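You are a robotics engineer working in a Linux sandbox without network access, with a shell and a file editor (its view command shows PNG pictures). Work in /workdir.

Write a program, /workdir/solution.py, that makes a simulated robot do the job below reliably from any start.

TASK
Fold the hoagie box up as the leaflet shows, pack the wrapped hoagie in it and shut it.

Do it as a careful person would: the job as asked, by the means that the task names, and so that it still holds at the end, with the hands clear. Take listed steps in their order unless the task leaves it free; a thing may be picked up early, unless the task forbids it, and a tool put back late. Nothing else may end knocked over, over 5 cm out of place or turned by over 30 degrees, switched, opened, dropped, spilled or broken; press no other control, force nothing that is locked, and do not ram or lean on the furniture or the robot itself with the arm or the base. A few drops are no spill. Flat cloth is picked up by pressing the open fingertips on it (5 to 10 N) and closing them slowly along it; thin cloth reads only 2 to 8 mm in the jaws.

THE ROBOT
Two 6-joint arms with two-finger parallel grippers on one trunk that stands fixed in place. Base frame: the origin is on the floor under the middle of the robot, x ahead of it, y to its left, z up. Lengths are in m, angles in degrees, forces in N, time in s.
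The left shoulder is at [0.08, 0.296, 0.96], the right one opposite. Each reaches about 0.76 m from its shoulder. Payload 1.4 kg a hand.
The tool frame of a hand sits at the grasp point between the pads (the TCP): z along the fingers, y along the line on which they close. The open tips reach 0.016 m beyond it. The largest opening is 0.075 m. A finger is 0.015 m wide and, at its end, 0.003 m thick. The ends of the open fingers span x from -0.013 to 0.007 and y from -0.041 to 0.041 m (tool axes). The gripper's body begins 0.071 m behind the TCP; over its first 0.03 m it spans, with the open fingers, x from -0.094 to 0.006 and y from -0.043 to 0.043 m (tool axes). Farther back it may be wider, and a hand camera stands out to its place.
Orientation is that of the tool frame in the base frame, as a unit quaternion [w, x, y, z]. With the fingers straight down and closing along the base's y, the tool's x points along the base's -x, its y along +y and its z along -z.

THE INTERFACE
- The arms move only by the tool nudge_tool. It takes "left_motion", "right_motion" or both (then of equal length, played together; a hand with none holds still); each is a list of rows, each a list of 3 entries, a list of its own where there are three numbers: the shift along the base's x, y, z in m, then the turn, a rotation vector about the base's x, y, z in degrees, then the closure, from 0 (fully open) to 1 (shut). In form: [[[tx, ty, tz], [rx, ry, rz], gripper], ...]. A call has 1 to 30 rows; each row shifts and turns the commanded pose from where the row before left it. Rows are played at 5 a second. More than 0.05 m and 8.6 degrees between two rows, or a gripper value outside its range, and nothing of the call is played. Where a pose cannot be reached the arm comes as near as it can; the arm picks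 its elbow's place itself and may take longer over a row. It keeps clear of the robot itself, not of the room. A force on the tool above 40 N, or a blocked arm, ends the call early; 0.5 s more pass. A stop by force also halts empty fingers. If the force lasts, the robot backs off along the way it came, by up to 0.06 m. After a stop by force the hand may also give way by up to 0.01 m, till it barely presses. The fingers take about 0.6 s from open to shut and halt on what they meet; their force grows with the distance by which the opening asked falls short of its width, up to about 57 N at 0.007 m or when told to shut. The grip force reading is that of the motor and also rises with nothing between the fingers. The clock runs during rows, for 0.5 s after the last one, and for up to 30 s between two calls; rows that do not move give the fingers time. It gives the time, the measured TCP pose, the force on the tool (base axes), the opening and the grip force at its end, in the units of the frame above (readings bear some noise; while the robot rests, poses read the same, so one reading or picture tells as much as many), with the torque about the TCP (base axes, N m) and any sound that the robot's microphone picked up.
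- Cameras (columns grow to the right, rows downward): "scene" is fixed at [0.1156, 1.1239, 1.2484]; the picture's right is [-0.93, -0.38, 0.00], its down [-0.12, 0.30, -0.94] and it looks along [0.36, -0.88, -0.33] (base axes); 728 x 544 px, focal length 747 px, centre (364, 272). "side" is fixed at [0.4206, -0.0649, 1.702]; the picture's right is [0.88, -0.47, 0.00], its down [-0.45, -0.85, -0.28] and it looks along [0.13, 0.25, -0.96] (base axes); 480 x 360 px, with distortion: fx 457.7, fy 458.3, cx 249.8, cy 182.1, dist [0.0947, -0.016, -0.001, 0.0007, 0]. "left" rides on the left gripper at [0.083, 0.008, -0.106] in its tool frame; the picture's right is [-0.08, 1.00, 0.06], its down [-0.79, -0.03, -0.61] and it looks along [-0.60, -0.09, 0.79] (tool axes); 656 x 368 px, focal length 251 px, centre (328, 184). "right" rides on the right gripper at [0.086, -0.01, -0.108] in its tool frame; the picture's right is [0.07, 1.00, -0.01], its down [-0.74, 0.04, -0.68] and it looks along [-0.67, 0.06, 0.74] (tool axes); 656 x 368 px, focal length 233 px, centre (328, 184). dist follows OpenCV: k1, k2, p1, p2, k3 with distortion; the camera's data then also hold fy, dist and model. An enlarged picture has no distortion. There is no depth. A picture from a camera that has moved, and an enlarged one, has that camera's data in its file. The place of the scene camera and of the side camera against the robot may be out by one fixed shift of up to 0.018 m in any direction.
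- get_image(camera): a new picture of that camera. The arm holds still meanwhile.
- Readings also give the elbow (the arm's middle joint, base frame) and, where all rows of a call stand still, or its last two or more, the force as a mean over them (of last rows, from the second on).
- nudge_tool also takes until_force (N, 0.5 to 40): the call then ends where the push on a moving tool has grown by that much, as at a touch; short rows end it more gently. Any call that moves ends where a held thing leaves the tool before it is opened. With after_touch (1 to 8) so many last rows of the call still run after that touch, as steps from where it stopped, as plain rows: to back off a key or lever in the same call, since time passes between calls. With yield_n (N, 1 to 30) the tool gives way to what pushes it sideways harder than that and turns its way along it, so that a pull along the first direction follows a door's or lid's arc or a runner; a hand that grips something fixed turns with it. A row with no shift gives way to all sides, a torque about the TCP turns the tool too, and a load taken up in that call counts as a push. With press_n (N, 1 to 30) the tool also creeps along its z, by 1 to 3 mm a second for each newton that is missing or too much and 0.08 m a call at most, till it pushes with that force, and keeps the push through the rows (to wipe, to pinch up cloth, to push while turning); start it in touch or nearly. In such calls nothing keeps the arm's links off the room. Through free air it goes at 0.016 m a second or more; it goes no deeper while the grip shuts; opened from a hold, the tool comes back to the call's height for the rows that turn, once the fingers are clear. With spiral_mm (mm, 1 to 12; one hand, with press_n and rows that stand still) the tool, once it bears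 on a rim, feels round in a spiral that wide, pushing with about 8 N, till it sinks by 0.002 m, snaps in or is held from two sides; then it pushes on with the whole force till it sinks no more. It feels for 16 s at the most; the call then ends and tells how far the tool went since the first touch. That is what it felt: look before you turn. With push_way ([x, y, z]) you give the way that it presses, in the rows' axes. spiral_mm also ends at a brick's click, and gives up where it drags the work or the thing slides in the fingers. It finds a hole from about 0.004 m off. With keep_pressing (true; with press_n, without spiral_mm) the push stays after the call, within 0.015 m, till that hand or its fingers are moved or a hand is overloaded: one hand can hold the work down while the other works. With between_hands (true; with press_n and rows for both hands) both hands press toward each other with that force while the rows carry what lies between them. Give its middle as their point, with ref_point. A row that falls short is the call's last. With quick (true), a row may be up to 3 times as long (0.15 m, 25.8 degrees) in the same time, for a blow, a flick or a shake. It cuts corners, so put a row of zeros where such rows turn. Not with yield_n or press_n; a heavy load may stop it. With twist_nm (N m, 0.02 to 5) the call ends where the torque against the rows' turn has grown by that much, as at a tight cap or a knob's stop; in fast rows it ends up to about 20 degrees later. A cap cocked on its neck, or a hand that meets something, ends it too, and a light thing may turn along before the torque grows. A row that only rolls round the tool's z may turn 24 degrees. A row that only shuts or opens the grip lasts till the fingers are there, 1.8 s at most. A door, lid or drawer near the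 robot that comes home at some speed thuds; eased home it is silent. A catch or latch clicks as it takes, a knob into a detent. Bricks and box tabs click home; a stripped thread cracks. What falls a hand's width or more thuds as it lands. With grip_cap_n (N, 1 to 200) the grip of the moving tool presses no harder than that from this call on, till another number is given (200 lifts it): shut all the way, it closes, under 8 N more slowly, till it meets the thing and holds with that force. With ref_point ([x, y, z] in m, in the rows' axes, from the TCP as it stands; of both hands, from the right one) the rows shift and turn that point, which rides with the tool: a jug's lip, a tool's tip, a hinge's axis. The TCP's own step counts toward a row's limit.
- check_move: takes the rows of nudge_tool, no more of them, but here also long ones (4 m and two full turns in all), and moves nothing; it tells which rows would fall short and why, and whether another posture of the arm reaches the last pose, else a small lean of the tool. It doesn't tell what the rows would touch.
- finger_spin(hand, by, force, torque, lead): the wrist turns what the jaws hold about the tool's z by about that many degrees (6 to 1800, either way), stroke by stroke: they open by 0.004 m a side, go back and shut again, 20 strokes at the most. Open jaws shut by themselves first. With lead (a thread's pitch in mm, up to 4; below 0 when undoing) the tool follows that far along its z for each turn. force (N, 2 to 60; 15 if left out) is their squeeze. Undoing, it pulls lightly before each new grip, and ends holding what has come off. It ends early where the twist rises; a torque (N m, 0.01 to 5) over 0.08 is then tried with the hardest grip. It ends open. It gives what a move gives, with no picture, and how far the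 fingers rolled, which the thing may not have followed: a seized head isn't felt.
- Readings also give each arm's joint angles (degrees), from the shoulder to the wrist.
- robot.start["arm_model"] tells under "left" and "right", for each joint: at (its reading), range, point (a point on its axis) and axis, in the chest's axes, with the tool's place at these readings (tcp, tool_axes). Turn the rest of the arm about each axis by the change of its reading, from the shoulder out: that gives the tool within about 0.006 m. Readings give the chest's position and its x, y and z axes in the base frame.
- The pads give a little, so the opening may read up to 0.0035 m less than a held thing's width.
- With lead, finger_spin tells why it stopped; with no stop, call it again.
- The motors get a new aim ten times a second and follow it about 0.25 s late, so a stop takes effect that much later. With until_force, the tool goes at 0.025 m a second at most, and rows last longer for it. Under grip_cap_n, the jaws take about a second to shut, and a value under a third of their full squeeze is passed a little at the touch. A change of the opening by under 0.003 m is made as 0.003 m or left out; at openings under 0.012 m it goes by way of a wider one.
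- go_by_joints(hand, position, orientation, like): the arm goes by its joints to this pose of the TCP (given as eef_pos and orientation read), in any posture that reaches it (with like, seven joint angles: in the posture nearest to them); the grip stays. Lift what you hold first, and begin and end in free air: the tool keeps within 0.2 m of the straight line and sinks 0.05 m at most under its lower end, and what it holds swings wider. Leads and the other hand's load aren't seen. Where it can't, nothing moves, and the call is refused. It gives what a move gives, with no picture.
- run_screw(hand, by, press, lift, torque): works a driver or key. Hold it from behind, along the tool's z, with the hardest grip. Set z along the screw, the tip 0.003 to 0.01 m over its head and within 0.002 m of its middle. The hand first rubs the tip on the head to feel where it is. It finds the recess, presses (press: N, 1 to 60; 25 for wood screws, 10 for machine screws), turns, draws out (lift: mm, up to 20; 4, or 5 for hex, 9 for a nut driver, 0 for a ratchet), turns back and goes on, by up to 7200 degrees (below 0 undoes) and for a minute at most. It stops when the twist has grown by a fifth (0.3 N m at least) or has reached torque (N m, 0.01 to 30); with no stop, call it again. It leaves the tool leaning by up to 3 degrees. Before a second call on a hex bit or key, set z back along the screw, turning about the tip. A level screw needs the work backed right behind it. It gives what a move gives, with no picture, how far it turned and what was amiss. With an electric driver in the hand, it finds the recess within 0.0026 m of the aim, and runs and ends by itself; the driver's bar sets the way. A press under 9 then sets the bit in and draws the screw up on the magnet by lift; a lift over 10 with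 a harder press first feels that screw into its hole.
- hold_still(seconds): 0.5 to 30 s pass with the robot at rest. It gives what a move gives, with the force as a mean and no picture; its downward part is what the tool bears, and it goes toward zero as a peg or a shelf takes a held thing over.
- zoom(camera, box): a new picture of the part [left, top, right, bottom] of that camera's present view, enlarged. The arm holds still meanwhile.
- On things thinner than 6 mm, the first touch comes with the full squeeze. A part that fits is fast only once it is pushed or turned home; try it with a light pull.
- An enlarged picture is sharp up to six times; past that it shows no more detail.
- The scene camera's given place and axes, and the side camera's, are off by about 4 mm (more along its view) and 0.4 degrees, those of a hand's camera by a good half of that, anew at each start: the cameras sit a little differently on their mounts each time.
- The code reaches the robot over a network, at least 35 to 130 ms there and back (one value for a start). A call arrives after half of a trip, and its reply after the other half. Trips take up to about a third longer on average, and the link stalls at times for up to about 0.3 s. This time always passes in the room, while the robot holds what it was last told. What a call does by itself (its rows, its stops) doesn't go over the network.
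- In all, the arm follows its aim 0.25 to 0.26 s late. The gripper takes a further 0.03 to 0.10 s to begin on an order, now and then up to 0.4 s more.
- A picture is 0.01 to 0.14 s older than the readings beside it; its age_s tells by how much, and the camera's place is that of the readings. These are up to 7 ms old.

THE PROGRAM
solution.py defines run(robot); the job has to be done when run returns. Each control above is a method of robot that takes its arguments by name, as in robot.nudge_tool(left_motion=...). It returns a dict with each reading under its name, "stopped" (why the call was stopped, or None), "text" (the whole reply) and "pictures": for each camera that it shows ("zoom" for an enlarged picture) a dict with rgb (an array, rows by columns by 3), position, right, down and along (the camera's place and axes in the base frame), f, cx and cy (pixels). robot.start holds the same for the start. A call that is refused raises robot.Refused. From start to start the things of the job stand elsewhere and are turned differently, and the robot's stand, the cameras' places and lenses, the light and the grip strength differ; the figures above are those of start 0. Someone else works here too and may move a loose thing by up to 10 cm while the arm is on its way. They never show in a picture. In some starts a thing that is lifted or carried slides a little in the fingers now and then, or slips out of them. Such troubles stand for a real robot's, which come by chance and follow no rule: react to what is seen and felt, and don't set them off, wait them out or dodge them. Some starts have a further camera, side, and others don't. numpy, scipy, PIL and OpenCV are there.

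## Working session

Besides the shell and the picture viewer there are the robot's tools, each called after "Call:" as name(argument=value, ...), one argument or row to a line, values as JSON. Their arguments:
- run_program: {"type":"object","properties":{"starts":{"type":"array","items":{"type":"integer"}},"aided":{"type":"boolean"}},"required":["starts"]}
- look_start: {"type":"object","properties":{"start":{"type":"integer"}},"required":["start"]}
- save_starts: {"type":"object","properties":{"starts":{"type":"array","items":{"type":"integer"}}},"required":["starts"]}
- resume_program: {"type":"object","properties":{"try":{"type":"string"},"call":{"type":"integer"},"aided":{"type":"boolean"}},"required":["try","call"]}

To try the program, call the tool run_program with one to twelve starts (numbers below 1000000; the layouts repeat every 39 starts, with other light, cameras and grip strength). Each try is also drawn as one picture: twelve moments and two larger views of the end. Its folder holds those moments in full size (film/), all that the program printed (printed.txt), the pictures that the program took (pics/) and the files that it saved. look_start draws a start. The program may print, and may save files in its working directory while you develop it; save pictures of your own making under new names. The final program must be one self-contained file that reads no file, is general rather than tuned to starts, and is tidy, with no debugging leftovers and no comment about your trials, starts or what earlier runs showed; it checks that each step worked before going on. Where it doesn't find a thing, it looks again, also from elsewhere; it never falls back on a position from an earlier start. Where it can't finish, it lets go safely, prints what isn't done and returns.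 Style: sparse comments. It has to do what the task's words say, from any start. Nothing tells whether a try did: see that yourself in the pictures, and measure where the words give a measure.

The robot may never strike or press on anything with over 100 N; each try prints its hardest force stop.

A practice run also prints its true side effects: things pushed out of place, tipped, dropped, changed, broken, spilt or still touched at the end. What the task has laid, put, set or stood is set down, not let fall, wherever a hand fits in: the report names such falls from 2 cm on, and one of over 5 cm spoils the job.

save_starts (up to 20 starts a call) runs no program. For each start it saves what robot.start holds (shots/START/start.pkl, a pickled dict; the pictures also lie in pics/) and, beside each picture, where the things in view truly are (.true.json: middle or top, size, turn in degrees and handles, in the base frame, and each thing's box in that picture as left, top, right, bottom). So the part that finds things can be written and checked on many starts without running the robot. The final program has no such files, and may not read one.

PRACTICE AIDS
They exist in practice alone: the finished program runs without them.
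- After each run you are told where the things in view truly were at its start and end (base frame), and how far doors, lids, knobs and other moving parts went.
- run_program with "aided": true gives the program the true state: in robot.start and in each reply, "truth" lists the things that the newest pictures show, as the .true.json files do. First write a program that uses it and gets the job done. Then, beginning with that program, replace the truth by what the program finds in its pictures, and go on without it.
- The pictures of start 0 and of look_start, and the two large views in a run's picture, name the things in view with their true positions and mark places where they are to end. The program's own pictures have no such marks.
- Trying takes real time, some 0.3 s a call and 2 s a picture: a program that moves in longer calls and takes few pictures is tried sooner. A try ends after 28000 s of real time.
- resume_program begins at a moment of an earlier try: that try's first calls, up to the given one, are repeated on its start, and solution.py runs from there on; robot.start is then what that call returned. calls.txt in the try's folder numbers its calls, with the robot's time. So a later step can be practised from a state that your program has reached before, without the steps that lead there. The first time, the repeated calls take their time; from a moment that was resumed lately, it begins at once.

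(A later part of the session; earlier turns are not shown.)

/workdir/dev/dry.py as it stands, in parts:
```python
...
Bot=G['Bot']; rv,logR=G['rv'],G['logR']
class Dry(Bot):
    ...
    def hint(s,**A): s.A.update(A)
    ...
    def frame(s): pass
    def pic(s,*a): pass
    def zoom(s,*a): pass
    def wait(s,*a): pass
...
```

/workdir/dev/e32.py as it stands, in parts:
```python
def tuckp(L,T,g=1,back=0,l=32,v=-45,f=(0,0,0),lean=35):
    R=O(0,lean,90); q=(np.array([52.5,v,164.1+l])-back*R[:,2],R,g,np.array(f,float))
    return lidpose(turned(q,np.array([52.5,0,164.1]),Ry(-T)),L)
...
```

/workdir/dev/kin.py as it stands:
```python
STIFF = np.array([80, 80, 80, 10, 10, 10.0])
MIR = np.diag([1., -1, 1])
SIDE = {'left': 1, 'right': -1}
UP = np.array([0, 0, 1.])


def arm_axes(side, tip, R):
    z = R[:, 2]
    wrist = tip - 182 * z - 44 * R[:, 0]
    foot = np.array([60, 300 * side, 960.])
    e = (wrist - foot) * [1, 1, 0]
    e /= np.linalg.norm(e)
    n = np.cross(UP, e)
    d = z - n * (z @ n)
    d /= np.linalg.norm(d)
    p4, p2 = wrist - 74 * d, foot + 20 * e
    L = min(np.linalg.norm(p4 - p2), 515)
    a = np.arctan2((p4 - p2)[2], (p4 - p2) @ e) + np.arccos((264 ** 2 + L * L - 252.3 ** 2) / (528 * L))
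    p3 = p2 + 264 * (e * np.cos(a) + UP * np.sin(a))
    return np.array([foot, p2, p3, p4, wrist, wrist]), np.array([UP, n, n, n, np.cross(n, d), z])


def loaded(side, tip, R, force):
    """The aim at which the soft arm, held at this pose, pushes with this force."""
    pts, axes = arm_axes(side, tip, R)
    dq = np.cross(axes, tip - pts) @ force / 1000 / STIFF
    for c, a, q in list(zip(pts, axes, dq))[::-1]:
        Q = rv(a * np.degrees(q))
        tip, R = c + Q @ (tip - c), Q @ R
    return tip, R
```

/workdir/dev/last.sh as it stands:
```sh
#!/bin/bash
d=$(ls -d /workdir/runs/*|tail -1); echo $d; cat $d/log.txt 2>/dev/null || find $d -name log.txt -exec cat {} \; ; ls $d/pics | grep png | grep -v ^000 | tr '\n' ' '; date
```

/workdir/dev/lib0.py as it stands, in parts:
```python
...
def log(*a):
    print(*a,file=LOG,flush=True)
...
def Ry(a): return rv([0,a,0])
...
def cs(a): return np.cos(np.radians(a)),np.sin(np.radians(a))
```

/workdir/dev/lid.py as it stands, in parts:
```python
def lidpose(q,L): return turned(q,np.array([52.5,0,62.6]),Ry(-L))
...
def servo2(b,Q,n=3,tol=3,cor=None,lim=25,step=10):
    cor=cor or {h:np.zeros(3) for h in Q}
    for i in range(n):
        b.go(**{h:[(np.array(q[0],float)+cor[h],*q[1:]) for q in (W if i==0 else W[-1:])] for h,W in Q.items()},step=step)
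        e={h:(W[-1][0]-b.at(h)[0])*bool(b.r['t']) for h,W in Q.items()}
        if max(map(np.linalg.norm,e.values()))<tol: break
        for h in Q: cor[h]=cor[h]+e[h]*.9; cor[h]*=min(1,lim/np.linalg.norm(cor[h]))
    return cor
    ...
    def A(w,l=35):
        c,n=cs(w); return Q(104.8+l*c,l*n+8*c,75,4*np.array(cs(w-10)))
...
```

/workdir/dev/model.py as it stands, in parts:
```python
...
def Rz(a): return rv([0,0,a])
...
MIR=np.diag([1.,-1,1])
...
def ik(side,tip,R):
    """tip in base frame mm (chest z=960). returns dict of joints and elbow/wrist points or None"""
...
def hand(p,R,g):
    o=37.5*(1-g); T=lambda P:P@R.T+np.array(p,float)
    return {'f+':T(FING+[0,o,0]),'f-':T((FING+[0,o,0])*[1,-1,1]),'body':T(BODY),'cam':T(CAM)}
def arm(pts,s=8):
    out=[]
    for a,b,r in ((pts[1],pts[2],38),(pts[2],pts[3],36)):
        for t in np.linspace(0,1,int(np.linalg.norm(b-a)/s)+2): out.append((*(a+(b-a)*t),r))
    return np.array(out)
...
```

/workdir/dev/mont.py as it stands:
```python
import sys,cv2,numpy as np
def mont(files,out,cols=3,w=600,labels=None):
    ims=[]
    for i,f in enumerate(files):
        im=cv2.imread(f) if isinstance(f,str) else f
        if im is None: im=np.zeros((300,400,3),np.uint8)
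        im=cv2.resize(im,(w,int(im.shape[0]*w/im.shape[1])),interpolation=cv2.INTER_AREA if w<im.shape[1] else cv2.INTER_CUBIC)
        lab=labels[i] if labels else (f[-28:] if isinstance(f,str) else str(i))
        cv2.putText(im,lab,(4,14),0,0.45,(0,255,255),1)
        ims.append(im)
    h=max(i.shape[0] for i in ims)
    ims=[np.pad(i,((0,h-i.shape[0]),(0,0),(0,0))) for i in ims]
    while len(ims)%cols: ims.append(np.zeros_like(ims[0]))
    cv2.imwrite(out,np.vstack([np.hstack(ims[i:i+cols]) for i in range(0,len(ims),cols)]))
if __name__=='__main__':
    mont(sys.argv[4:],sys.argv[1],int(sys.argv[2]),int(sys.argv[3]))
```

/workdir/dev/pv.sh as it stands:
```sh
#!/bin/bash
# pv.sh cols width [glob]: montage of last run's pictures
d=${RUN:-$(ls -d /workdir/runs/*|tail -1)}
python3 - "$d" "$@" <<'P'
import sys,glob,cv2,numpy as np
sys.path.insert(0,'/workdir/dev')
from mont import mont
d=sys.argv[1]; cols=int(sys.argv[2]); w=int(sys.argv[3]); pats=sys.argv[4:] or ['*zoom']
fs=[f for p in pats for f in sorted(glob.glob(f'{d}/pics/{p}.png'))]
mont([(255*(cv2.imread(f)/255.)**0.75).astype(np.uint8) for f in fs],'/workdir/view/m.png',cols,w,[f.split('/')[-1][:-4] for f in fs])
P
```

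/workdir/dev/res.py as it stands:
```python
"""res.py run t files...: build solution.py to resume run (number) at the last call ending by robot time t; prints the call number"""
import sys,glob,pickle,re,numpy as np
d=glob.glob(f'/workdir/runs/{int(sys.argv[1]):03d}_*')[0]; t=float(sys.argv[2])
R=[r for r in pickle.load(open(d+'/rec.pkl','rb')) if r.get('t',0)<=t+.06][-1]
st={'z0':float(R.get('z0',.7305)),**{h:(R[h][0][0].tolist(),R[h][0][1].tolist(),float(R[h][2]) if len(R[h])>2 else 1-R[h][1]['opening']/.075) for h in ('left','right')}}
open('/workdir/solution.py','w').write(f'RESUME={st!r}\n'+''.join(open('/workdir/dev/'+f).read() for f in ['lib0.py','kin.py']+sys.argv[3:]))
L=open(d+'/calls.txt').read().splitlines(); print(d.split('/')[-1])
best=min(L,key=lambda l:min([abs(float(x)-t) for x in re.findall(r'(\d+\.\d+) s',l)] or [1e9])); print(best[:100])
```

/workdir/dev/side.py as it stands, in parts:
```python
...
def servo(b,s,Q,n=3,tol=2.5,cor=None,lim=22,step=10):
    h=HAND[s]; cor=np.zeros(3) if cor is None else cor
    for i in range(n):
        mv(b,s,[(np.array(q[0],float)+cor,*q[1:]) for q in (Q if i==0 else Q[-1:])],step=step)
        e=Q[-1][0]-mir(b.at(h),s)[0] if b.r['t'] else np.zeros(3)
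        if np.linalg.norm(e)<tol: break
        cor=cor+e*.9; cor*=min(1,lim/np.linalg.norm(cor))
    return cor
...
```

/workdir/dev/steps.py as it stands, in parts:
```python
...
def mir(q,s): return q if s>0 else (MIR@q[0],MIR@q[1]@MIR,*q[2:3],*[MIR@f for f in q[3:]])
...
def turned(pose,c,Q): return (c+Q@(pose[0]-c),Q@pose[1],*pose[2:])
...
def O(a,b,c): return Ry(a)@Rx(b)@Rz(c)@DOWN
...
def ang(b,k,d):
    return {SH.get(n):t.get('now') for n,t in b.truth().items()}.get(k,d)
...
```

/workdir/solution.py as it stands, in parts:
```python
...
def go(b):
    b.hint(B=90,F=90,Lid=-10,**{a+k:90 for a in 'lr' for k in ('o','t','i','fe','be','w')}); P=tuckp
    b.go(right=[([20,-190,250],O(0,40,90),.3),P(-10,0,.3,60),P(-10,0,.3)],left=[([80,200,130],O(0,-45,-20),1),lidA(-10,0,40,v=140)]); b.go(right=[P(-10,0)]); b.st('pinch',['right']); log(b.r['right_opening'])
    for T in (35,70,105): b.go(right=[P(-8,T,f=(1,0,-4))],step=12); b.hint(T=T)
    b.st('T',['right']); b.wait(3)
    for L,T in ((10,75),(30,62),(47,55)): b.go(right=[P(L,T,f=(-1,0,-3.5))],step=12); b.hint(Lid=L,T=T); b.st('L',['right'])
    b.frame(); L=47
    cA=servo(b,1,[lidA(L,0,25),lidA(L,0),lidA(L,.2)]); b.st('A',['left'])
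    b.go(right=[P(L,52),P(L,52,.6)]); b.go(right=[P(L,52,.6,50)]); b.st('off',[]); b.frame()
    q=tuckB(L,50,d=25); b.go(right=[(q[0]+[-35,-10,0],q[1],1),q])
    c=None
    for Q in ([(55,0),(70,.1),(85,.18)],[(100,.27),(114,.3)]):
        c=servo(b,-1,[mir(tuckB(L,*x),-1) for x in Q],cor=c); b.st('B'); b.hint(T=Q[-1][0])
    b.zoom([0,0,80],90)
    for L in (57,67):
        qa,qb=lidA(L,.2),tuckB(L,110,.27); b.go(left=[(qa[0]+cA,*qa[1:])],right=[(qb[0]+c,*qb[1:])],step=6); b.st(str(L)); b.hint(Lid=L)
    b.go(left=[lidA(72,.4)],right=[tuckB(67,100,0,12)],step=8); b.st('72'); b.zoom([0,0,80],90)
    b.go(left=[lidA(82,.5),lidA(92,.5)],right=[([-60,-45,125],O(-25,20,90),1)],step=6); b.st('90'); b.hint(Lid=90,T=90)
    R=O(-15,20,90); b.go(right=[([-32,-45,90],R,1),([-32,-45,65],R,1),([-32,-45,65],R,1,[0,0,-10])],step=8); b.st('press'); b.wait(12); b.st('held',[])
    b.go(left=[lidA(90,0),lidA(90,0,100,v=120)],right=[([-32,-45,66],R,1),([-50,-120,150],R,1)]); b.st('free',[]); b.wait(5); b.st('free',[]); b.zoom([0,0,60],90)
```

```bash
cd /workdir && cat > /tmp/t1.py <<'E'
import sys; sys.path.insert(0,'/workdir/dev')
import os; os.chdir('/tmp')
import model as M, numpy as np
G={}
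exec(''.join(open('/workdir/dev/'+f).read() for f in ['lib0.py','kin.py','steps.py','side.py','lid.py','e32.py']),G); globals().update({k:v for k,v in G.items() if k!='M'})
for x in (400,450,490):
  for v in (-60,0,60):
    for lean in (0,20,40,60,80):
        o=f'x{x} v{v} lean{lean}:'
        for L,T in ((-10,0),(-8,85),(-8,105),(35,55),(47,55)):
            p,R,*_=tuckp(L,T,v=v,lean=lean); p=p+[x,0,735]; k=M.ik(-1,p,R)
            P=np.vstack(list(M.hand(p,R,1).values())); st=np.hypot(np.maximum(P[:,0]-150,0),np.maximum(P[:,2]-893,0)).min()
            if k['pts']: A=M.arm(k['pts']); st=min(st,(np.hypot(np.maximum(A[:,0]-150,0),np.maximum(A[:,2]-893,0))-A[:,3]).min())
            o+=f" | L{k['L']:.0f} {k['j'][3]:.0f} {k['j'][4]:.0f} {k['j'][5]:.0f} s{st:.0f}"
        print(o)
E
python3 /tmp/t1.py
```

```text
x400 v-60 lean0: | L566 nan nan nan s324 | L258 -51 -53 -72 s68 | L272 -109 -55 -100 s23 | L229 -100 -67 -90 s-37 | L282 -142 -66 -118 s-38
x400 v-60 lean20: | L529 nan nan nan s320 | L201 -69 -27 -79 s53 | L220 -115 -29 -96 s14 | L173 -115 -42 -90 s-38 | L219 -143 -43 -105 s-38
x400 v-60 lean40: | L489 76 41 -64 s233 | L171 -80 4 -82 s51 | L191 -120 3 -94 s22 | L138 -128 -9 -90 s-38 | L181 -150 -11 -100 s-38
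x400 v-60 lean60: | L446 54 60 -63 s250 | L178 -84 38 -84 s68 | L195 -116 37 -93 s51 | L134 -130 29 -90 s-18 | L167 -150 27 -97 s-29
x400 v-60 lean80: | L384 12 78 -43 s250 | L219 -84 67 -83 s107 | L228 -104 67 -94 s100 | L164 -118 63 -90 s28 | L178 -135 62 -98 s15
x400 v0 lean0: | L597 nan nan nan s324 | L310 -41 -58 -69 s75 | L321 -100 -60 -102 s24 | L282 -89 -71 -90 s-33 | L333 -133 -69 -123 s-38
x400 v0 lean20: | L553 nan nan nan s320 | L248 -61 -34 -77 s59 | L264 -105 -35 -97 s19 | L223 -102 -47 -90 s-38 | L262 -130 -48 -107 s-38
x400 v0 lean40: | L504 75 40 -56 s216 | L210 -74 -5 -81 s57 | L227 -110 -6 -95 s29 | L180 -113 -18 -90 s-32 | L215 -135 -20 -101 s-38
x400 v0 lean60: | L448 43 57 -50 s246 | L206 -81 27 -82 s73 | L220 -108 26 -94 s57 | L165 -118 16 -90 s-8 | L192 -136 15 -99 s-19
x400 v0 lean80: | L376 -11 72 -23 s240 | L237 -83 57 -81 s110 | L245 -99 57 -95 s102 | L185 -112 51 -90 s35 | L196 -125 49 -99 s22
x400 v60 lean0: | L632 nan nan nan s324 | L365 -29 -61 -65 s80 | L373 -91 -63 -104 s24 | L337 -78 -73 -90 s-31 | L388 -124 -71 -128 s-38
x400 v60 lean20: | L582 nan nan nan s320 | L300 -53 -39 -76 s63 | L312 -96 -40 -98 s21 | L276 -90 -51 -90 s-36 | L310 -118 -51 -108 s-38
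x400 v60 lean40: | L524 nan nan nan s311 | L256 -67 -12 -79 s62 | L269 -100 -13 -96 s33 | L228 -101 -24 -90 s-26 | L257 -122 -25 -102 s-35
x400 v60 lean60: | L460 36 54 -40 s235 | L243 -75 19 -81 s78 | L255 -100 18 -95 s62 | L205 -106 8 -90 s-0 | L227 -123 6 -100 s-10
x400 v60 lean80: | L388 -20 66 -13 s233 | L265 -79 48 -80 s115 | L272 -92 48 -96 s105 | L216 -103 40 -90 s42 | L225 -115 39 -100 s30
x450 v-60 lean0: | L606 nan nan nan s370 | L287 -50 -47 -76 s98 | L300 -101 -49 -98 s62 | L250 -96 -59 -90 s3 | L291 -130 -59 -110 s-2
x450 v-60 lean20: | L572 nan nan nan s367 | L236 -65 -21 -81 s85 | L251 -107 -22 -95 s56 | L198 -108 -33 -90 s-7 | L235 -134 -34 -102 s-15
x450 v-60 lean40: | L535 nan nan nan s359 | L213 -73 10 -83 s88 | L228 -110 9 -94 s67 | L168 -117 -0 -90 s0 | L203 -139 -2 -98 s-9
x450 v-60 lean60: | L495 68 60 -66 s224 | L225 -76 41 -84 s112 | L237 -105 41 -93 s98 | L172 -116 35 -90 s28 | L196 -136 34 -96 s17
x450 v-60 lean80: | L437 24 78 -47 s241 | L267 -75 69 -83 s152 | L275 -94 69 -94 s142 | L207 -106 66 -90 s77 | L216 -121 66 -97 s64
x450 v0 lean0: | L635 nan nan nan s370 | L336 -41 -52 -73 s105 | L345 -93 -54 -100 s62 | L300 -85 -64 -90 s7 | L339 -121 -63 -114 s-4
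x450 v0 lean20: | L594 nan nan nan s367 | L279 -58 -28 -79 s91 | L292 -98 -29 -96 s59 | L244 -97 -39 -90 s-0 | L277 -123 -40 -104 s-8
x450 v0 lean40: | L548 nan nan nan s359 | L247 -69 1 -82 s94 | L261 -102 0 -94 s71 | L206 -106 -10 -90 s9 | L236 -127 -11 -100 s-1
x450 v0 lean60: | L496 58 58 -54 s218 | L249 -73 32 -83 s116 | L260 -99 31 -94 s100 | L200 -108 24 -90 s36 | L220 -126 22 -98 s25
x450 v0 lean80: | L426 -0 74 -26 s239 | L283 -75 60 -81 s153 | L290 -90 60 -95 s143 | L226 -101 55 -90 s82 | L233 -114 54 -99 s69
x450 v60 lean0: | L669 nan nan nan s370 | L387 -30 -56 -70 s110 | L394 -84 -58 -101 s61 | L353 -75 -67 -90 s10 | L391 -112 -66 -118 s-8
x450 v60 lean20: | L621 nan nan nan s367 | L326 -51 -33 -77 s96 | L337 -90 -34 -97 s60 | L295 -87 -44 -90 s4 | L323 -112 -44 -105 s-8
x450 v60 lean40: | L567 nan nan nan s359 | L288 -63 -6 -81 s99 | L300 -94 -7 -95 s73 | L251 -95 -16 -90 s14 | L276 -115 -17 -101 s6
x450 v60 lean60: | L506 53 55 -44 s202 | L281 -69 24 -82 s121 | L291 -92 23 -95 s102 | L236 -99 15 -90 s42 | L253 -115 14 -99 s32
x450 v60 lean80: | L435 -10 68 -15 s229 | L308 -72 52 -80 s154 | L314 -84 52 -95 s143 | L254 -95 46 -90 s86 | L259 -106 45 -100 s75
x490 v-60 lean0: | L639 nan nan nan s408 | L314 -48 -43 -77 s128 | L325 -94 -45 -97 s92 | L271 -91 -53 -90 s36 | L305 -122 -53 -107 s29
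x490 v-60 lean20: | L606 nan nan nan s405 | L267 -61 -17 -82 s116 | L280 -100 -18 -95 s89 | L222 -102 -27 -90 s27 | L254 -127 -27 -100 s19
x490 v-60 lean40: | L571 nan nan nan s397 | L247 -68 13 -84 s122 | L261 -102 12 -93 s101 | L197 -108 5 -90 s36 | L225 -130 4 -97 s26
x490 v-60 lean60: | L534 nan nan nan s388 | L263 -70 43 -85 s148 | L273 -97 43 -93 s131 | L205 -106 38 -90 s66 | L224 -126 38 -96 s55
x490 v-60 lean80: | L478 36 79 -49 s223 | L306 -68 70 -83 s182 | L313 -87 70 -94 s171 | L244 -97 68 -90 s115 | L250 -112 67 -97 s104
x490 v0 lean0: | L667 nan nan nan s408 | L359 -39 -48 -75 s134 | L368 -87 -50 -98 s91 | L319 -82 -59 -90 s39 | L351 -114 -58 -110 s25
x490 v0 lean20: | L627 nan nan nan s405 | L306 -55 -23 -80 s122 | L317 -93 -25 -95 s89 | L265 -92 -34 -90 s32 | L293 -117 -34 -102 s25
x490 v0 lean40: | L584 nan nan nan s397 | L279 -64 5 -82 s127 | L290 -96 4 -94 s103 | L232 -100 -4 -90 s43 | L257 -120 -5 -99 s34
x490 v0 lean60: | L535 nan nan nan s388 | L284 -68 35 -83 s150 | L294 -92 34 -94 s132 | L230 -100 28 -90 s72 | L247 -118 27 -97 s61
x490 v0 lean80: | L466 11 74 -28 s223 | L321 -68 62 -81 s181 | L327 -83 62 -95 s170 | L261 -93 58 -90 s116 | L265 -106 57 -99 s106
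x490 v60 lean0: | L699 nan nan nan s408 | L408 -29 -52 -72 s136 | L415 -78 -54 -100 s86 | L370 -72 -63 -90 s41 | L401 -105 -61 -113 s19
x490 v60 lean20: | L653 nan nan nan s405 | L351 -48 -29 -79 s126 | L360 -84 -30 -96 s89 | L313 -83 -39 -90 s36 | L338 -107 -39 -103 s22
x490 v60 lean40: | L602 nan nan nan s397 | L317 -58 -2 -81 s131 | L327 -88 -3 -95 s103 | L274 -91 -11 -90 s47 | L295 -110 -12 -100 s38
x490 v60 lean60: | L544 nan nan nan s388 | L314 -64 27 -82 s152 | L323 -86 26 -94 s132 | L264 -93 20 -90 s76 | L278 -109 19 -98 s67
x490 v60 lean80: | L474 1 69 -17 s212 | L343 -65 55 -80 s180 | L348 -78 54 -95 s168 | L286 -88 49 -90 s118 | L289 -99 48 -99 s106
```

```bash
cd /workdir && cat > dev/e32.py <<'E'
def tuckp(L,T,g=1,back=0,l=32,v=-20,f=(0,0,0),lean=55):
    R=O(0,lean,90); q=(np.array([52.5,v,164.1+l])-back*R[:,2],R,g,np.array(f,float))
    return lidpose(turned(q,np.array([52.5,0,164.1]),Ry(-T)),L)
def lidA(L,M=.3,d=6,r=48,v=55,bias=5):
    c,s=cs(L); C,S=cs(min(L+bias,90))
    return np.array([52.5-r*s+d*c,v,62.6+r*c+d*s*.6]),O(-5,-48,0),1,M*1000/r*np.array([-C,0,-S])
def tuckB(L,T,M=0,ML=None,d=4,l=36,v=-30):
    p=tuckp(L,T,l=l,v=v)[0]; c,s=cs(L+T); n=np.array([-c,0,-s]); t=np.array([s,0,-c]); N=M*1000/l
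    Ft=0 if ML is None else (N*(l+101.5*cs(T)[0])-ML*1000)/(101.5*cs(T)[1])
    return p-d*n,O(np.interp(L+T,[60,160],[-18,-42]),25,90),1,n*N+t*Ft
def run(robot):
    b=Bot(robot); b.pic('side'); b.frame(); go(b)
def go(b):
    b.hint(B=90,F=90,Lid=-10,**{a+k:90 for a in 'lr' for k in ('o','t','i','fe','be','w')}); P=tuckp
    b.go(right=[([40,-190,230],O(0,55,90),.3),P(-8,0,.3,70),P(-8,0,.3)],left=[([40,200,130],O(-5,-48,-20),1)]); b.go(right=[P(-8,0)]); b.st('pinch',['right']); log(b.r['right_opening'])
    for T in (35,60,82): b.go(right=[P(-3,T,f=(1,0,-4))],step=12); b.hint(T=T)
    b.st('T',['right']); b.wait(3); b.hint(T=42)
    b.go(right=[P(-5,45),P(-5,45,.6)]); b.go(right=[P(-5,45,.6,60)]); b.st('off',[]); b.frame()
    q=tuckB(-5,45,d=15); b.go(right=[(q[0]+[-15,-20,25],q[1],1),q])
    c=None
    for Q in ([(-5,50,0),(0,70,.2,.2)],[(10,88,.3,.3)],[(32,95,.3,.3)]):
        c=servo(b,-1,[mir(tuckB(*x),-1) for x in Q],cor=c,n=2); b.st('B',['right']); b.hint(Lid=Q[-1][0],T=Q[-1][1])
    assert ang(b,'T',90)>80
    b.go(left=[lidA(32,0,30,v=150),lidA(32,0,30),lidA(32,0)]); b.st('A')
    c={'left':np.zeros(3),'right':MIR@c}
    for L,T in ((40,105),(47,120),(57,118),(67,112)):
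        c=servo2(b,{'left':[lidA(L,.25)],'right':[tuckB(L,T,.3,.08)]},cor=c,n=2,step=6); b.st(str(L)); b.hint(Lid=L,T=T)
    b.zoom([0,0,80],90); assert ang(b,'T',110)>98
    b.go(left=[lidA(72,.4)],right=[tuckB(67,100,d=12)],step=8); b.st('72'); b.zoom([0,0,80],90)
    b.go(left=[lidA(82,.5),lidA(92,.5)],right=[([-60,-45,125],O(-25,20,90),1)],step=6); b.st('90'); b.hint(Lid=90,T=90)
    R=O(-15,30,90); b.go(right=[([-32,-45,90],R,1),([-32,-45,65],R,1),([-32,-45,65],R,1,[0,0,-10])],step=8); b.st('press'); b.wait(12); b.st('held',[])
    b.go(left=[lidA(90,0),lidA(90,0,100,v=120)],right=[([-32,-45,66],R,1),([-50,-120,150],R,1)]); b.st('free',[]); b.wait(5); b.st('free',[]); b.zoom([0,0,60],90)
E
python3 dev/dry.py .395 -.02 -9 'go(b)' steps.py side.py lid.py e32.py; python3 dev/res.py 65 383.9 steps.py side.py lid.py e32.py
```

```text
5 go 16 [R j4 -84 @1.0]
065_start10
210 383.9 s nudge_tool
```

Call:
resume_program(
  try="065_start10",
  call=210,
  aided=true,
)

```text
start 10: the program crashed; ended at 410 s after 16 calls; force stops 0; side effects: hoagie box flap is still touched; picture: runs/066_start10/film.png
truly, at the start (base frame, m): hoagie box middle [0.439, 0.093, 0.732], turned -92.0 degrees; wrapped hoagie middle [0.616, -0.139, 0.753], turned -10.0 degrees; hoagie box inside top [0.443, 0.093, 0.733], turned -92.0 degrees; hoagie box right front ear middle [0.353, -0.04, 0.732], turned to -0.0 degrees (shut 90.0, open 0.0); hoagie box right inner wall middle [0.432, -0.12, 0.732], turned to 0.0 degrees (shut 90.0, open 0.0); hoagie box right wall top middle [0.433, -0.087, 0.732], turned to 0.0 degrees (shut 90.0, open 0.0); hoagie box right outer wall middle [0.435, -0.053, 0.732], turned to 0.0 degrees (shut 90.0, open 0.0); hoagie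 box left front ear middle [0.362, 0.231, 0.732], turned to -0.0 degrees (shut 90.0, open 0.0); hoagie box front wall middle [0.357, 0.096, 0.732], turned to -0.0 degrees (shut 90.0, open 0.0); hoagie box left outer wall middle [0.444, 0.24, 0.732], turned to -0.0 degrees (shut 90.0, open 0.0); hoagie box right back ear middle [0.516, -0.045, 0.732], turned to 0.0 degrees (shut 90.0, open 0.0); hoagie box left wall top middle [0.445, 0.273, 0.732], turned to 0.0 degrees (shut 90.0, open 0.0); hoagie box left inner wall middle [0.446, 0.307, 0.732], turned to 0.0 degrees (shut 90.0, open 0.0); hoagie box left back ear middle [0.525, 0.226, 0.732], turned to 0.0 degrees (shut 90.0, open 0.0); hoagie box back wall middle [0.522, 0.09, 0.732], turned to -0.0 degrees (shut 90.0, open 0.0); hoagie box right lid wing middle [0.6, -0.039, 0.732], turned to 0.0 degrees (shut 90.0, open 0.0)
truly, at the end (base frame, m): hoagie box middle [0.402, -0.017, 0.732], turned -97.0 degrees; wrapped hoagie middle [0.397, -0.01, 0.756], turned 84.0 degrees; hoagie box inside top [0.406, -0.017, 0.733], turned -97.0 degrees; hoagie box tuck flap middle [0.343, -0.009, 0.842], turned to 48.3 degrees (shut 90.0, open 0.0); hoagie box lid middle [0.41, -0.018, 0.821], turned to 55.2 degrees (shut 90.0, open 0.0); hoagie box right lid wing middle [0.385, -0.117, 0.802], turned to 96.6 degrees (shut 90.0, open 0.0); hoagie box front wall middle [0.35, -0.01, 0.762], turned to 89.5 degrees (shut 90.0, open 0.0); hoagie box right wall top middle [0.387, -0.128, 0.793], turned to 79.1 degrees (shut 90.0, open 0.0); hoagie box left wall top middle [0.416, 0.095, 0.793], turned to 79.8 degrees (shut 90.0, open 0.0); hoagie box right front ear middle [0.358, -0.125, 0.761], turned to 89.5 degrees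 (shut 90.0, open 0.0); hoagie box left lid wing middle [0.411, 0.084, 0.803], turned to 99.2 degrees (shut 90.0, open 0.0); hoagie box right inner wall middle [0.388, -0.125, 0.764], turned to 100.1 degrees (shut 90.0, open 0.0); hoagie box right outer wall middle [0.387, -0.132, 0.762], turned to 89.6 degrees (shut 90.0, open 0.0); hoagie box left outer wall middle [0.417, 0.098, 0.762], turned to 89.6 degrees (shut 90.0, open 0.0); hoagie box back wall middle [0.453, -0.023, 0.762], turned to 91.3 degrees (shut 90.0, open 0.0); hoagie box left inner wall middle [0.416, 0.091, 0.764], turned to 99.4 degrees (shut 90.0, open 0.0)
truly, parts that move: hoagie box right front ear turns from 90 (shut) to 0 (open) degrees: -0 at the start, -0 to 89.5 on the way, 89.5 at the end; hoagie box right inner wall turns from 90 (shut) to 0 (open) degrees: 0 at the start, 0 to 100.1 on the way, 100.1 at the end; hoagie box right wall top turns from 90 (shut) to 0 (open) degrees: 0 at the start, 0 to 79.2 on the way, 79.1 at the end; hoagie box right outer wall turns from 90 (shut) to 0 (open) degrees: 0 at the start, 0 to 89.6 on the way, 89.6 at the end; hoagie box left front ear turns from 90 (shut) to 0 (open) degrees: -0 at the start, -0 to 89.5 on the way, 89.5 at the end; hoagie box front wall turns from 90 (shut) to 0 (open) degrees: -0 at the start, -0 to 89.5 on the way, 89.5 at the end; hoagie box left outer wall turns from 90 (shut) to 0 (open) degrees: -0 at the start, -0 to 89.6 on the way, 89.6 at the end; hoagie box right back ear turns from 90 (shut) to 0 (open) degrees: 0 at the start, 0 to 0 on the way, 0 at the end
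Traceback (most recent call last):
  File "solution.py", line 355, in run
    b=Bot(robot); b.pic('side'); b.frame(); go(b)
                                            ~~^^^
  File "solution.py", line 366, in go
    assert ang(b,'T',90)>80
           ^^^^^^^^^^^^^^^^
AssertionError
```

```bash
cd /workdir && bash dev/last.sh; bash dev/pv.sh 3 1300
```

```text
/workdir/runs/066_start10
pinch t389.4 R[71 -21 193] d[0 1 2] f[-1 1 1] | B=90.4 Lid=-10.4 T=4.5 lfe=89.5 lbe=89.5 lo=89.6 ro=89.6 lt=79.8 rt=79.1 li=99.4 ri=100.1 lw=99.3 rw=96.7 | box[0 -1 1] y-98 t0
0.0021
T t393.5 R[28 -22 169] d[-7 -8 -37] f[-0 -2 13] | F=89.5 Lid=-2.5 T=82.8 | box[3 2 1] y-98 t0
off t400.4 | Lid=-8.5 T=45.8 | box[3 2 1] y-98 t0
B t405.7 R[13 -39 169] d[-7 1 -3] f[-2 -3 0] | B=91.3 Lid=14.2 T=48.3 | box[0 0 1] y-98 t0
B t408.0 R[2 -35 160] d[-22 -6 -20] f[2 -1 4] | Lid=22.8 | box[0 0 1] y-98 t0
B t410.1 R[-36 -34 123] d[-7 -1 -9] f[-1 2 4] | Lid=54.8 | box[4 2 1] y-97 t0
271_side.png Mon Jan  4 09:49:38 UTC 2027Traceback (most recent call last):
  File "<stdin>", line 6, in <module>
  File "/workdir/dev/mont.py", line 11, in mont
    h=max(i.shape[0] for i in ims)
ValueError: max() iterable argument is empty
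```

```bash
cd /workdir && python3 - <<'P'
s=open('dev/e32.py').read()
a=s.index("    b.go(right=[([40,-190,230]"); c=s.index("    q=tuckB(-5,45")
s=s[:a]+s[c:]
s=s.replace("q=tuckB(-5,45,d=15)","q=tuckB(-8,46,d=15)").replace("([(-5,50,0),(0,70,.2,.2)],[(10,88,.3,.3)],[(32,95,.3,.3)])","([(-8,46,0),(10,49,.06,.2),(26,54,.1,.3)],[(30,72,.22,.3)],[(33,95,.3,.3)])").replace("d=4,l=36,v=-30","d=4,l=40,v=-30")
open('dev/e33.py','w').write(s)
P
python3 dev/res.py 66 400.4 steps.py side.py lid.py e33.py
```

```text
066_start10
219 400.4 s nudge_tool
```

Call:
resume_program(
  try="066_start10",
  call=219,
  aided=true,
)

```text
start 10: the program crashed; ended at 423 s after 19 calls; force stops 0; side effects: hoagie box lid is still touched; hoagie box flap is still touched; picture: runs/067_start10/film.png
truly, at the start (base frame, m): hoagie box middle [0.439, 0.093, 0.732], turned -92.0 degrees; wrapped hoagie middle [0.616, -0.139, 0.753], turned -10.0 degrees; hoagie box inside top [0.443, 0.093, 0.733], turned -92.0 degrees; hoagie box right front ear middle [0.353, -0.04, 0.732], turned to -0.0 degrees (shut 90.0, open 0.0); hoagie box right inner wall middle [0.432, -0.12, 0.732], turned to 0.0 degrees (shut 90.0, open 0.0); hoagie box right wall top middle [0.433, -0.087, 0.732], turned to 0.0 degrees (shut 90.0, open 0.0); hoagie box right outer wall middle [0.435, -0.053, 0.732], turned to 0.0 degrees (shut 90.0, open 0.0); hoagie box left front ear middle [0.362, 0.231, 0.732], turned to -0.0 degrees (shut 90.0, open 0.0); hoagie box front wall middle [0.357, 0.096, 0.732], turned to -0.0 degrees (shut 90.0, open 0.0); hoagie box left outer wall middle [0.444, 0.24, 0.732], turned to -0.0 degrees (shut 90.0, open 0.0); hoagie box right back ear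 middle [0.516, -0.045, 0.732], turned to 0.0 degrees (shut 90.0, open 0.0); hoagie box left wall top middle [0.445, 0.273, 0.732], turned to 0.0 degrees (shut 90.0, open 0.0); hoagie box left inner wall middle [0.446, 0.307, 0.732], turned to 0.0 degrees (shut 90.0, open 0.0); hoagie box left back ear middle [0.525, 0.226, 0.732], turned to 0.0 degrees (shut 90.0, open 0.0); hoagie box back wall middle [0.522, 0.09, 0.732], turned to -0.0 degrees (shut 90.0, open 0.0); hoagie box right lid wing middle [0.6, -0.039, 0.732], turned to 0.0 degrees (shut 90.0, open 0.0)
truly, at the end (base frame, m): hoagie box middle [0.414, -0.009, 0.732], turned -81.0 degrees; wrapped hoagie middle [0.407, -0.003, 0.756], turned 100.0 degrees; hoagie box inside top [0.418, -0.008, 0.733], turned -81.0 degrees; hoagie box tuck flap middle [0.347, -0.02, 0.786], turned to 54.5 degrees (shut 90.0, open 0.0); hoagie box front wall middle [0.362, -0.017, 0.762], turned to 89.5 degrees (shut 90.0, open 0.0); hoagie box lid middle [0.415, -0.008, 0.799], turned to 81.2 degrees (shut 90.0, open 0.0); hoagie box left lid wing middle [0.395, 0.091, 0.777], turned to 97.1 degrees (shut 90.0, open 0.0); hoagie box left wall top middle [0.396, 0.103, 0.793], turned to 79.8 degrees (shut 90.0, open 0.0); hoagie box left inner wall middle [0.397, 0.099, 0.764], turned to 99.4 degrees (shut 90.0, open 0.0); hoagie box left outer wall middle [0.396, 0.106, 0.762], turned to 89.6 degrees (shut 90.0, open 0.0); hoagie box back wall middle [0.465, 0.0, 0.762], turned to 91.3 degrees (shut 90.0, open 0.0); hoagie box right lid wing middle [0.428, -0.11, 0.777], turned to 96.5 degrees (shut 90.0, open 0.0); hoagie box right wall top middle [0.432, -0.12, 0.793], turned to 79.1 degrees (shut 90.0, open 0.0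); hoagie box right inner wall middle [0.432, -0.116, 0.764], turned to 100.1 degrees (shut 90.0, open 0.0)
truly, parts that move: hoagie box right front ear turns from 90 (shut) to 0 (open) degrees: -0 at the start, -0 to -0 on the way, -0 at the end; hoagie box right inner wall turns from 90 (shut) to 0 (open) degrees: 0 at the start, 0 to 100.1 on the way, 100.1 at the end; hoagie box right wall top turns from 90 (shut) to 0 (open) degrees: 0 at the start, 0 to 79.2 on the way, 79.1 at the end; hoagie box right outer wall turns from 90 (shut) to 0 (open) degrees: 0 at the start, 0 to 89.6 on the way, 89.6 at the end; hoagie box left front ear turns from 90 (shut) to 0 (open) degrees: -0 at the start, -0 to -0 on the way, -0 at the end; hoagie box front wall turns from 90 (shut) to 0 (open) degrees: -0 at the start, -0 to 89.5 on the way, 89.5 at the end; hoagie box left outer wall turns from 90 (shut) to 0 (open) degrees: -0 at the start, -0 to 89.6 on the way, 89.6 at the end; hoagie box right back ear turns from 90 (shut) to 0 (open) degrees: 0 at the start, 0 to 0 on the way, 0 at the end
Traceback (most recent call last):
  File "solution.py", line 355, in run
    b=Bot(robot); b.pic('side'); b.frame(); go(b)
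                                            ~~^^^
  File "solution.py", line 367, in go
    b.zoom([0,0,80],90); assert ang(b,'T',110)>98
                                ^^^^^^^^^^^^^^^^^
AssertionError
```

```bash
cd /workdir && bash dev/last.sh; bash dev/pv.sh 3 1300 2>/dev/null
```

```text
/workdir/runs/067_start10
B t406.7 R[-32 -33 161] d[-11 -2 -5] f[1 -0 1] | F=89.5 B=91.3 Lid=25.8 T=57.7 lo=89.6 ro=89.6 lt=79.8 rt=79.1 li=99.4 ri=100.1 lw=99.2 rw=96.7 | box[0 0 1] y-98 t0
B t408.8 R[-38 -34 144] d[-8 -2 -9] f[-1 -0 4] | Lid=29.5 T=75.0 | box[0 0 1] y-98 t0
B t410.7 R[-37 -33 123] d[-7 -1 -8] f[-1 -1 5] | Lid=35.5 T=95.0 | box[3 0 1] y-98 t0
A t412.9 L[36 56 109] d[-4 -1 -4] f[3 0 -1] R[-37 -33 123] d[-7 -1 -8] f[-1 -3 4] | T=94.6 | box[3 0 1] y-98 t0
40 t415.8 L[28 58 103] d[-31 -1 -22] f[5 1 4] R[-39 -34 108] d[7 11 9] f[-4 -2 2] | Lid=46.3 T=93.0 | box[8 2 1] y-95 t0
47 t417.9 L[22 56 97] d[-31 -2 -23] f[5 2 3] R[-34 -31 92] d[6 9 11] f[-3 -1 1] | Lid=59.9 T=77.2 | box[19 10 1] y-84 t0
57 t420.2 L[15 55 89] d[-29 1 -22] f[4 1 4] R[-36 -26 84] d[3 7 7] f[-1 -1 2] | Lid=71.3 T=59.9 lw=97.1 | box[19 11 1] y-83 t0
67 t422.7 L[7 54 81] d[-22 3 -19] f[2 1 2] R[-42 -26 68] d[-0 1 -1] f[-0 -1 0] | Lid=81.2 T=54.5 | box[15 11 1] y-81 t0
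282_side.png 300_scene.png 301_zoom.png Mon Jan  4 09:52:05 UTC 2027
```

```bash
cd /workdir && python3 - <<'P'
s=open('dev/e33.py').read()
s=s.replace("d=6,r=48,v=55,bias=5","d=6,r=48,v=5,bias=0").replace("O(-5,-48,0)","O(0,-45,-20)").replace("d=4,l=40,v=-30","d=4,l=40,v=-5").replace("[-18,-42]),25,90)","[-18,-42]),32,90)")
s=s.replace("(26,54,.1,.3)],[(30,72,.22,.3)],[(33,95,.3,.3)])","(24,54,.1,.3)],[(27,72,.22,.3)],[(28,100,.3,.3)])")
a=s.index("    b.go(left=[lidA(32,0,30,v=150)"); c=s.index("    b.zoom([0,0,80],90); assert")
s=s[:a]+'''    b.go(left=[lidA(28,0,30,v=150),lidA(28,0,30),lidA(28,0)]); b.st('A')
    for L,T in ((32,120),(44,120),(56,120),(66,114)):
        q=tuckB(L,T,.27); b.go(left=[lidA(L,.33)],right=[(q[0]+MIR@c,*q[1:])],step=6); b.st(str(L)); b.hint(Lid=L,T=T)
'''+s[c:]
open('dev/e33.py','w').write(s)
P
python3 dev/dry.py .395 -.02 -9 'go(b)' steps.py side.py lid.py e33.py; python3 dev/res.py 66 400.4 steps.py side.py lid.py e33.py
```

```text
066_start10
219 400.4 s nudge_tool
```

Call:
resume_program(
  try="066_start10",
  call=219,
  aided=true,
)

```text
start 10: the program ran to its end; ended at 450 s after 23 calls; force stops 0; side effects: none; picture: runs/068_start10/film.png
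truly, at the start (base frame, m): hoagie box middle [0.439, 0.093, 0.732], turned -92.0 degrees; wrapped hoagie middle [0.616, -0.139, 0.753], turned -10.0 degrees; hoagie box inside top [0.443, 0.093, 0.733], turned -92.0 degrees; hoagie box right front ear middle [0.353, -0.04, 0.732], turned to -0.0 degrees (shut 90.0, open 0.0); hoagie box right inner wall middle [0.432, -0.12, 0.732], turned to 0.0 degrees (shut 90.0, open 0.0); hoagie box right wall top middle [0.433, -0.087, 0.732], turned to 0.0 degrees (shut 90.0, open 0.0); hoagie box right outer wall middle [0.435, -0.053, 0.732], turned to 0.0 degrees (shut 90.0, open 0.0); hoagie box left front ear middle [0.362, 0.231, 0.732], turned to -0.0 degrees (shut 90.0, open 0.0); hoagie box front wall middle [0.357, 0.096, 0.732], turned to -0.0 degrees (shut 90.0, open 0.0); hoagie box left outer wall middle [0.444, 0.24, 0.732], turned to -0.0 degrees (shut 90.0, open 0.0); hoagie box right back ear middle [0.516, -0.045, 0.732], turned to 0.0 degrees (shut 90.0, open 0.0); hoagie box left wall top middle [0.445, 0.273, 0.732], turned to 0.0 degrees (shut 90.0, open 0.0); hoagie box left inner wall middle [0.446, 0.307, 0.732], turned to 0.0 degrees (shut 90.0, open 0.0); hoagie box left back ear middle [0.525, 0.226, 0.732], turned to 0.0 degrees (shut 90.0, open 0.0); hoagie box back wall middle [0.522, 0.09, 0.732], turned to -0.0 degrees (shut 90.0, open 0.0); hoagie box right lid wing middle [0.6, -0.039, 0.732], turned to 0.0 degrees (shut 90.0, open 0.0)
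truly, at the end (base frame, m): hoagie box middle [0.356, -0.022, 0.732], turned -74.0 degrees; wrapped hoagie middle [0.348, -0.016, 0.756], turned 106.0 degrees; hoagie box inside top [0.359, -0.021, 0.733], turned -74.0 degrees; hoagie box left lid wing middle [0.35, 0.081, 0.84], turned to 99.0 degrees (shut 90.0, open 0.0); hoagie box right lid wing middle [0.407, -0.114, 0.84], turned to 96.4 degrees (shut 90.0, open 0.0); hoagie box right wall top middle [0.387, -0.13, 0.793], turned to 79.1 degrees (shut 90.0, open 0.0); hoagie box left wall top middle [0.324, 0.086, 0.793], turned to 79.8 degrees (shut 90.0, open 0.0); hoagie box lid middle [0.399, -0.01, 0.843], turned to 10.3 degrees (shut 90.0, open 0.0); hoagie box tuck flap middle [0.366, -0.019, 0.899], turned to 67.9 degrees (shut 90.0, open 0.0); hoagie box right front ear middle [0.359, -0.139, 0.761], turned to 89.5 degrees (shut 90.0, open 0.0); hoagie box left inner wall middle [0.325, 0.082, 0.764], turned to 99.4 degrees (shut 90.0, open 0.0); hoagie box left outer wall middle [0.323, 0.089, 0.762], turned to 89.6 degrees (shut 90.0, open 0.0); hoagie box right inner wall middle [0.386, -0.127, 0.764], turned to 100.2 degrees (shut 90.0, open 0.0); hoagie box right outer wall middle [0.388, -0.134, 0.762], turned to 89.6 degrees (shut 90.0, open 0.0); hoagie box back wall middle [0.406, -0.007, 0.762], turned to 88.9 degrees (shut 90.0, open 0.0); hoagie box right back ear middle [0.416, -0.122, 0.761], turned to 89.5 degrees (shut 90.0, open 0.0)
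truly, parts that move: hoagie box right front ear turns from 90 (shut) to 0 (open) degrees: -0 at the start, -0 to 89.5 on the way, 89.5 at the end; hoagie box right inner wall turns from 90 (shut) to 0 (open) degrees: 0 at the start, 0 to 100.2 on the way, 100.2 at the end; hoagie box right wall top turns from 90 (shut) to 0 (open) degrees: 0 at the start, 0 to 79.1 on the way, 79.1 at the end; hoagie box right outer wall turns from 90 (shut) to 0 (open) degrees: 0 at the start, 0 to 89.6 on the way, 89.6 at the end; hoagie box left front ear turns from 90 (shut) to 0 (open) degrees: -0 at the start, -0 to 89.5 on the way, 89.5 at the end; hoagie box front wall turns from 90 (shut) to 0 (open) degrees: -0 at the start, -0 to 89.5 on the way, 89.3 at the end; hoagie box left outer wall turns from 90 (shut) to 0 (open) degrees: -0 at the start, -0 to 89.6 on the way, 89.6 at the end; hoagie box right back ear turns from 90 (shut) to 0 (open) degrees: 0 at the start, 0 to 89.5 on the way, 89.5 at the end
```

```bash
cd /workdir && bash dev/last.sh; bash dev/pv.sh 3 1300 2>/dev/null
```

```text
/workdir/runs/068_start10
B t406.5 R[-29 -8 163] d[-11 -3 -5] f[0 -1 0] | F=89.5 B=91.3 Lid=25.4 T=57.5 lfe=89.5 lbe=89.5 lo=89.6 lt=79.8 rt=79.1 li=99.4 ri=100.1 lw=99.2 rw=96.7 | box[0 0 1] y-98 t0
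B t408.5 R[-32 -9 150] d[-9 -7 -13] f[-1 -2 4] | Lid=27.4 T=73.4 | box[0 0 1] y-98 t0
B t410.6 R[-30 -9 128] d[-7 -6 -14] f[-3 -1 4] | Lid=31.9 T=106.2 rfe=89.5 | box[0 0 1] y-98 t0
A t413.2 L[37 7 107] d[-2 -2 -0] f[5 -1 -1] R[-30 -10 127] d[-8 -6 -13] f[-2 -3 5] |  | box[0 0 1] y-98 t0
32 t415.7 L[32 7 109] d[-43 3 -24] f[7 -1 4] R[-23 -5 119] d[12 2 7] f[-4 -2 3] | Lid=35.8 T=115.8 | box[5 5 1] y-97 t0
44 t416.9 L[32 8 104] d[-47 5 -29] f[7 -0 5] R[-25 9 116] d[11 -8 2] f[-5 1 4] | Lid=39.5 | box[5 5 1] y-97 t0
56 t417.9 L[37 9 97] d[-55 7 -33] f[7 0 5] R[-29 19 108] d[14 -13 2] f[-7 0 4] |  | box[5 5 1] y-97 t0
66 t419.2 L[42 11 89] d[-59 7 -34] f[7 0 5] R[-35 23 93] d[16 -15 3] f[-9 -1 5] | Lid=40.9 rbe=89.5 | box[5 5 1] y-97 t0
72 t421.5 L[3 21 57] d[-23 1 -13] f[6 -0 1] R[-60 -5 66] d[-1 0 -0] f[1 2 -2] | Lid=20.4 T=82.9 | box[-49 -0 1] y-87 t0
90 t425.1 L[-7 30 28] d[-5 -0 -8] f[-1 0 1] R[-64 -50 117] d[4 5 8] f[-1 -0 -1] | B=90.0 Lid=13.1 T=61.3 | box[-57 -2 1] y-85 t0
press t429.3 L[0 32 27] d[-11 -2 -7] f[-1 1 0] R[-59 -68 40] d[-8 -15 -10] f[-2 -0 4] | B=88.5 ro=89.6 | box[-43 -10 1] y-74 t0
held t442.0 |  | box[-43 -10 1] y-74 t0
free t444.4 | B=88.9 Lid=10.3 T=67.9 | box[-41 -10 1] y-74 t0
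free t450.1 |  | box[-41 -10 1] y-74 t0
283_side.png 296_scene.png 297_zoom.png 299_zoom.png 306_zoom.png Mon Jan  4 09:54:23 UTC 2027
```

```bash
cd /workdir && python3 - <<'P'
import pickle,numpy as np,sys
sys.path.insert(0,'dev')
import model as M
from scipy.spatial import cKDTree
from scipy.spatial.transform import Rotation as Rot
R=pickle.load(open('runs/068_start10/rec.pkl','rb'))
F=M.Rz(-7)
for r in R:
  if 410<r['t']<420:
    H={};o=f"{r['t']}"
    for h in ('left','right'):
        c,d,g=r[h]; q=d['orientation']; Q=Rot.from_quat([*q[1:],q[0]]).as_matrix(); p=np.array(d['eef_pos'])*1000+16*Q[:,2]
        f=np.array(d['contact_force']); m=np.array(d['moment'])*1000-np.cross(16*Q[:,2],f)
        H[h]=M.hand(p,Q,1); o+=f" {h[0]} f{F.T@f} mtip{F.T@m} z{F.T@Q[:,2]*100}"
    print(o,min((round(cKDTree(a).query(b)[0].min()),k,l) for k,a in H['left'].items() for l,b in H['right'].items()))
P
```

```text
410.6 l f[-0.3 -0.6  0. ] mtip[  5.4 -74.1  14.4] z[  5.  -75.  -65.9] r f[-3.  -1.4  4.1] mtip[46.9 -3.7 19.7] z[ 51.   45.5 -73. ] (204, 'f-', 'f-')
413.2 l f[ 4.6 -0.6 -1. ] mtip[  7.2 124.1 -32.5] z[ -1.  -71.  -70.4] r f[-2.1 -2.6  4.9] mtip[-55.    9.2   5.8] z[ 50.9  45.3 -73.2] (63, 'f-', 'f-')
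415.7 l f[ 6.5 -1.1  4.2] mtip[ 65.   32.5 -13.7] z[ -1.6 -70.7 -70.7] r f[-4.  -2.2  3.1] mtip[-34.8  32.1 -18.4] z[ 58.1  45.6 -67.4] (48, 'f-', 'f-')
416.9 l f[ 7.4 -0.5  5.1] mtip[ 55.9  63.6 -13.9] z[  1.  -70.7 -70.7] r f[-5.4  1.3  4.4] mtip[ -83.3   37.6 -105.7] z[ 62.   50.2 -60.3] (47, 'f-', 'f-')
417.9 l f[ 7.4 -0.1  5.1] mtip[ 15.1  32.  -33. ] z[  5.2 -70.4 -70.8] r f[-6.7  0.3  3.9] mtip[-70.7  13.6 -60.1] z[ 62.1  53.6 -57.2] (54, 'f-', 'f-')
419.2 l f[7.2 0.2 5.2] mtip[ 24.5  15.7 -30.6] z[  8.9 -69.4 -71.4] r f[-8.6 -1.   4.8] mtip[-66.6  -4.2 -45.8] z[ 62.1  54.5 -56.4] (59, 'cam', 'f+')
```

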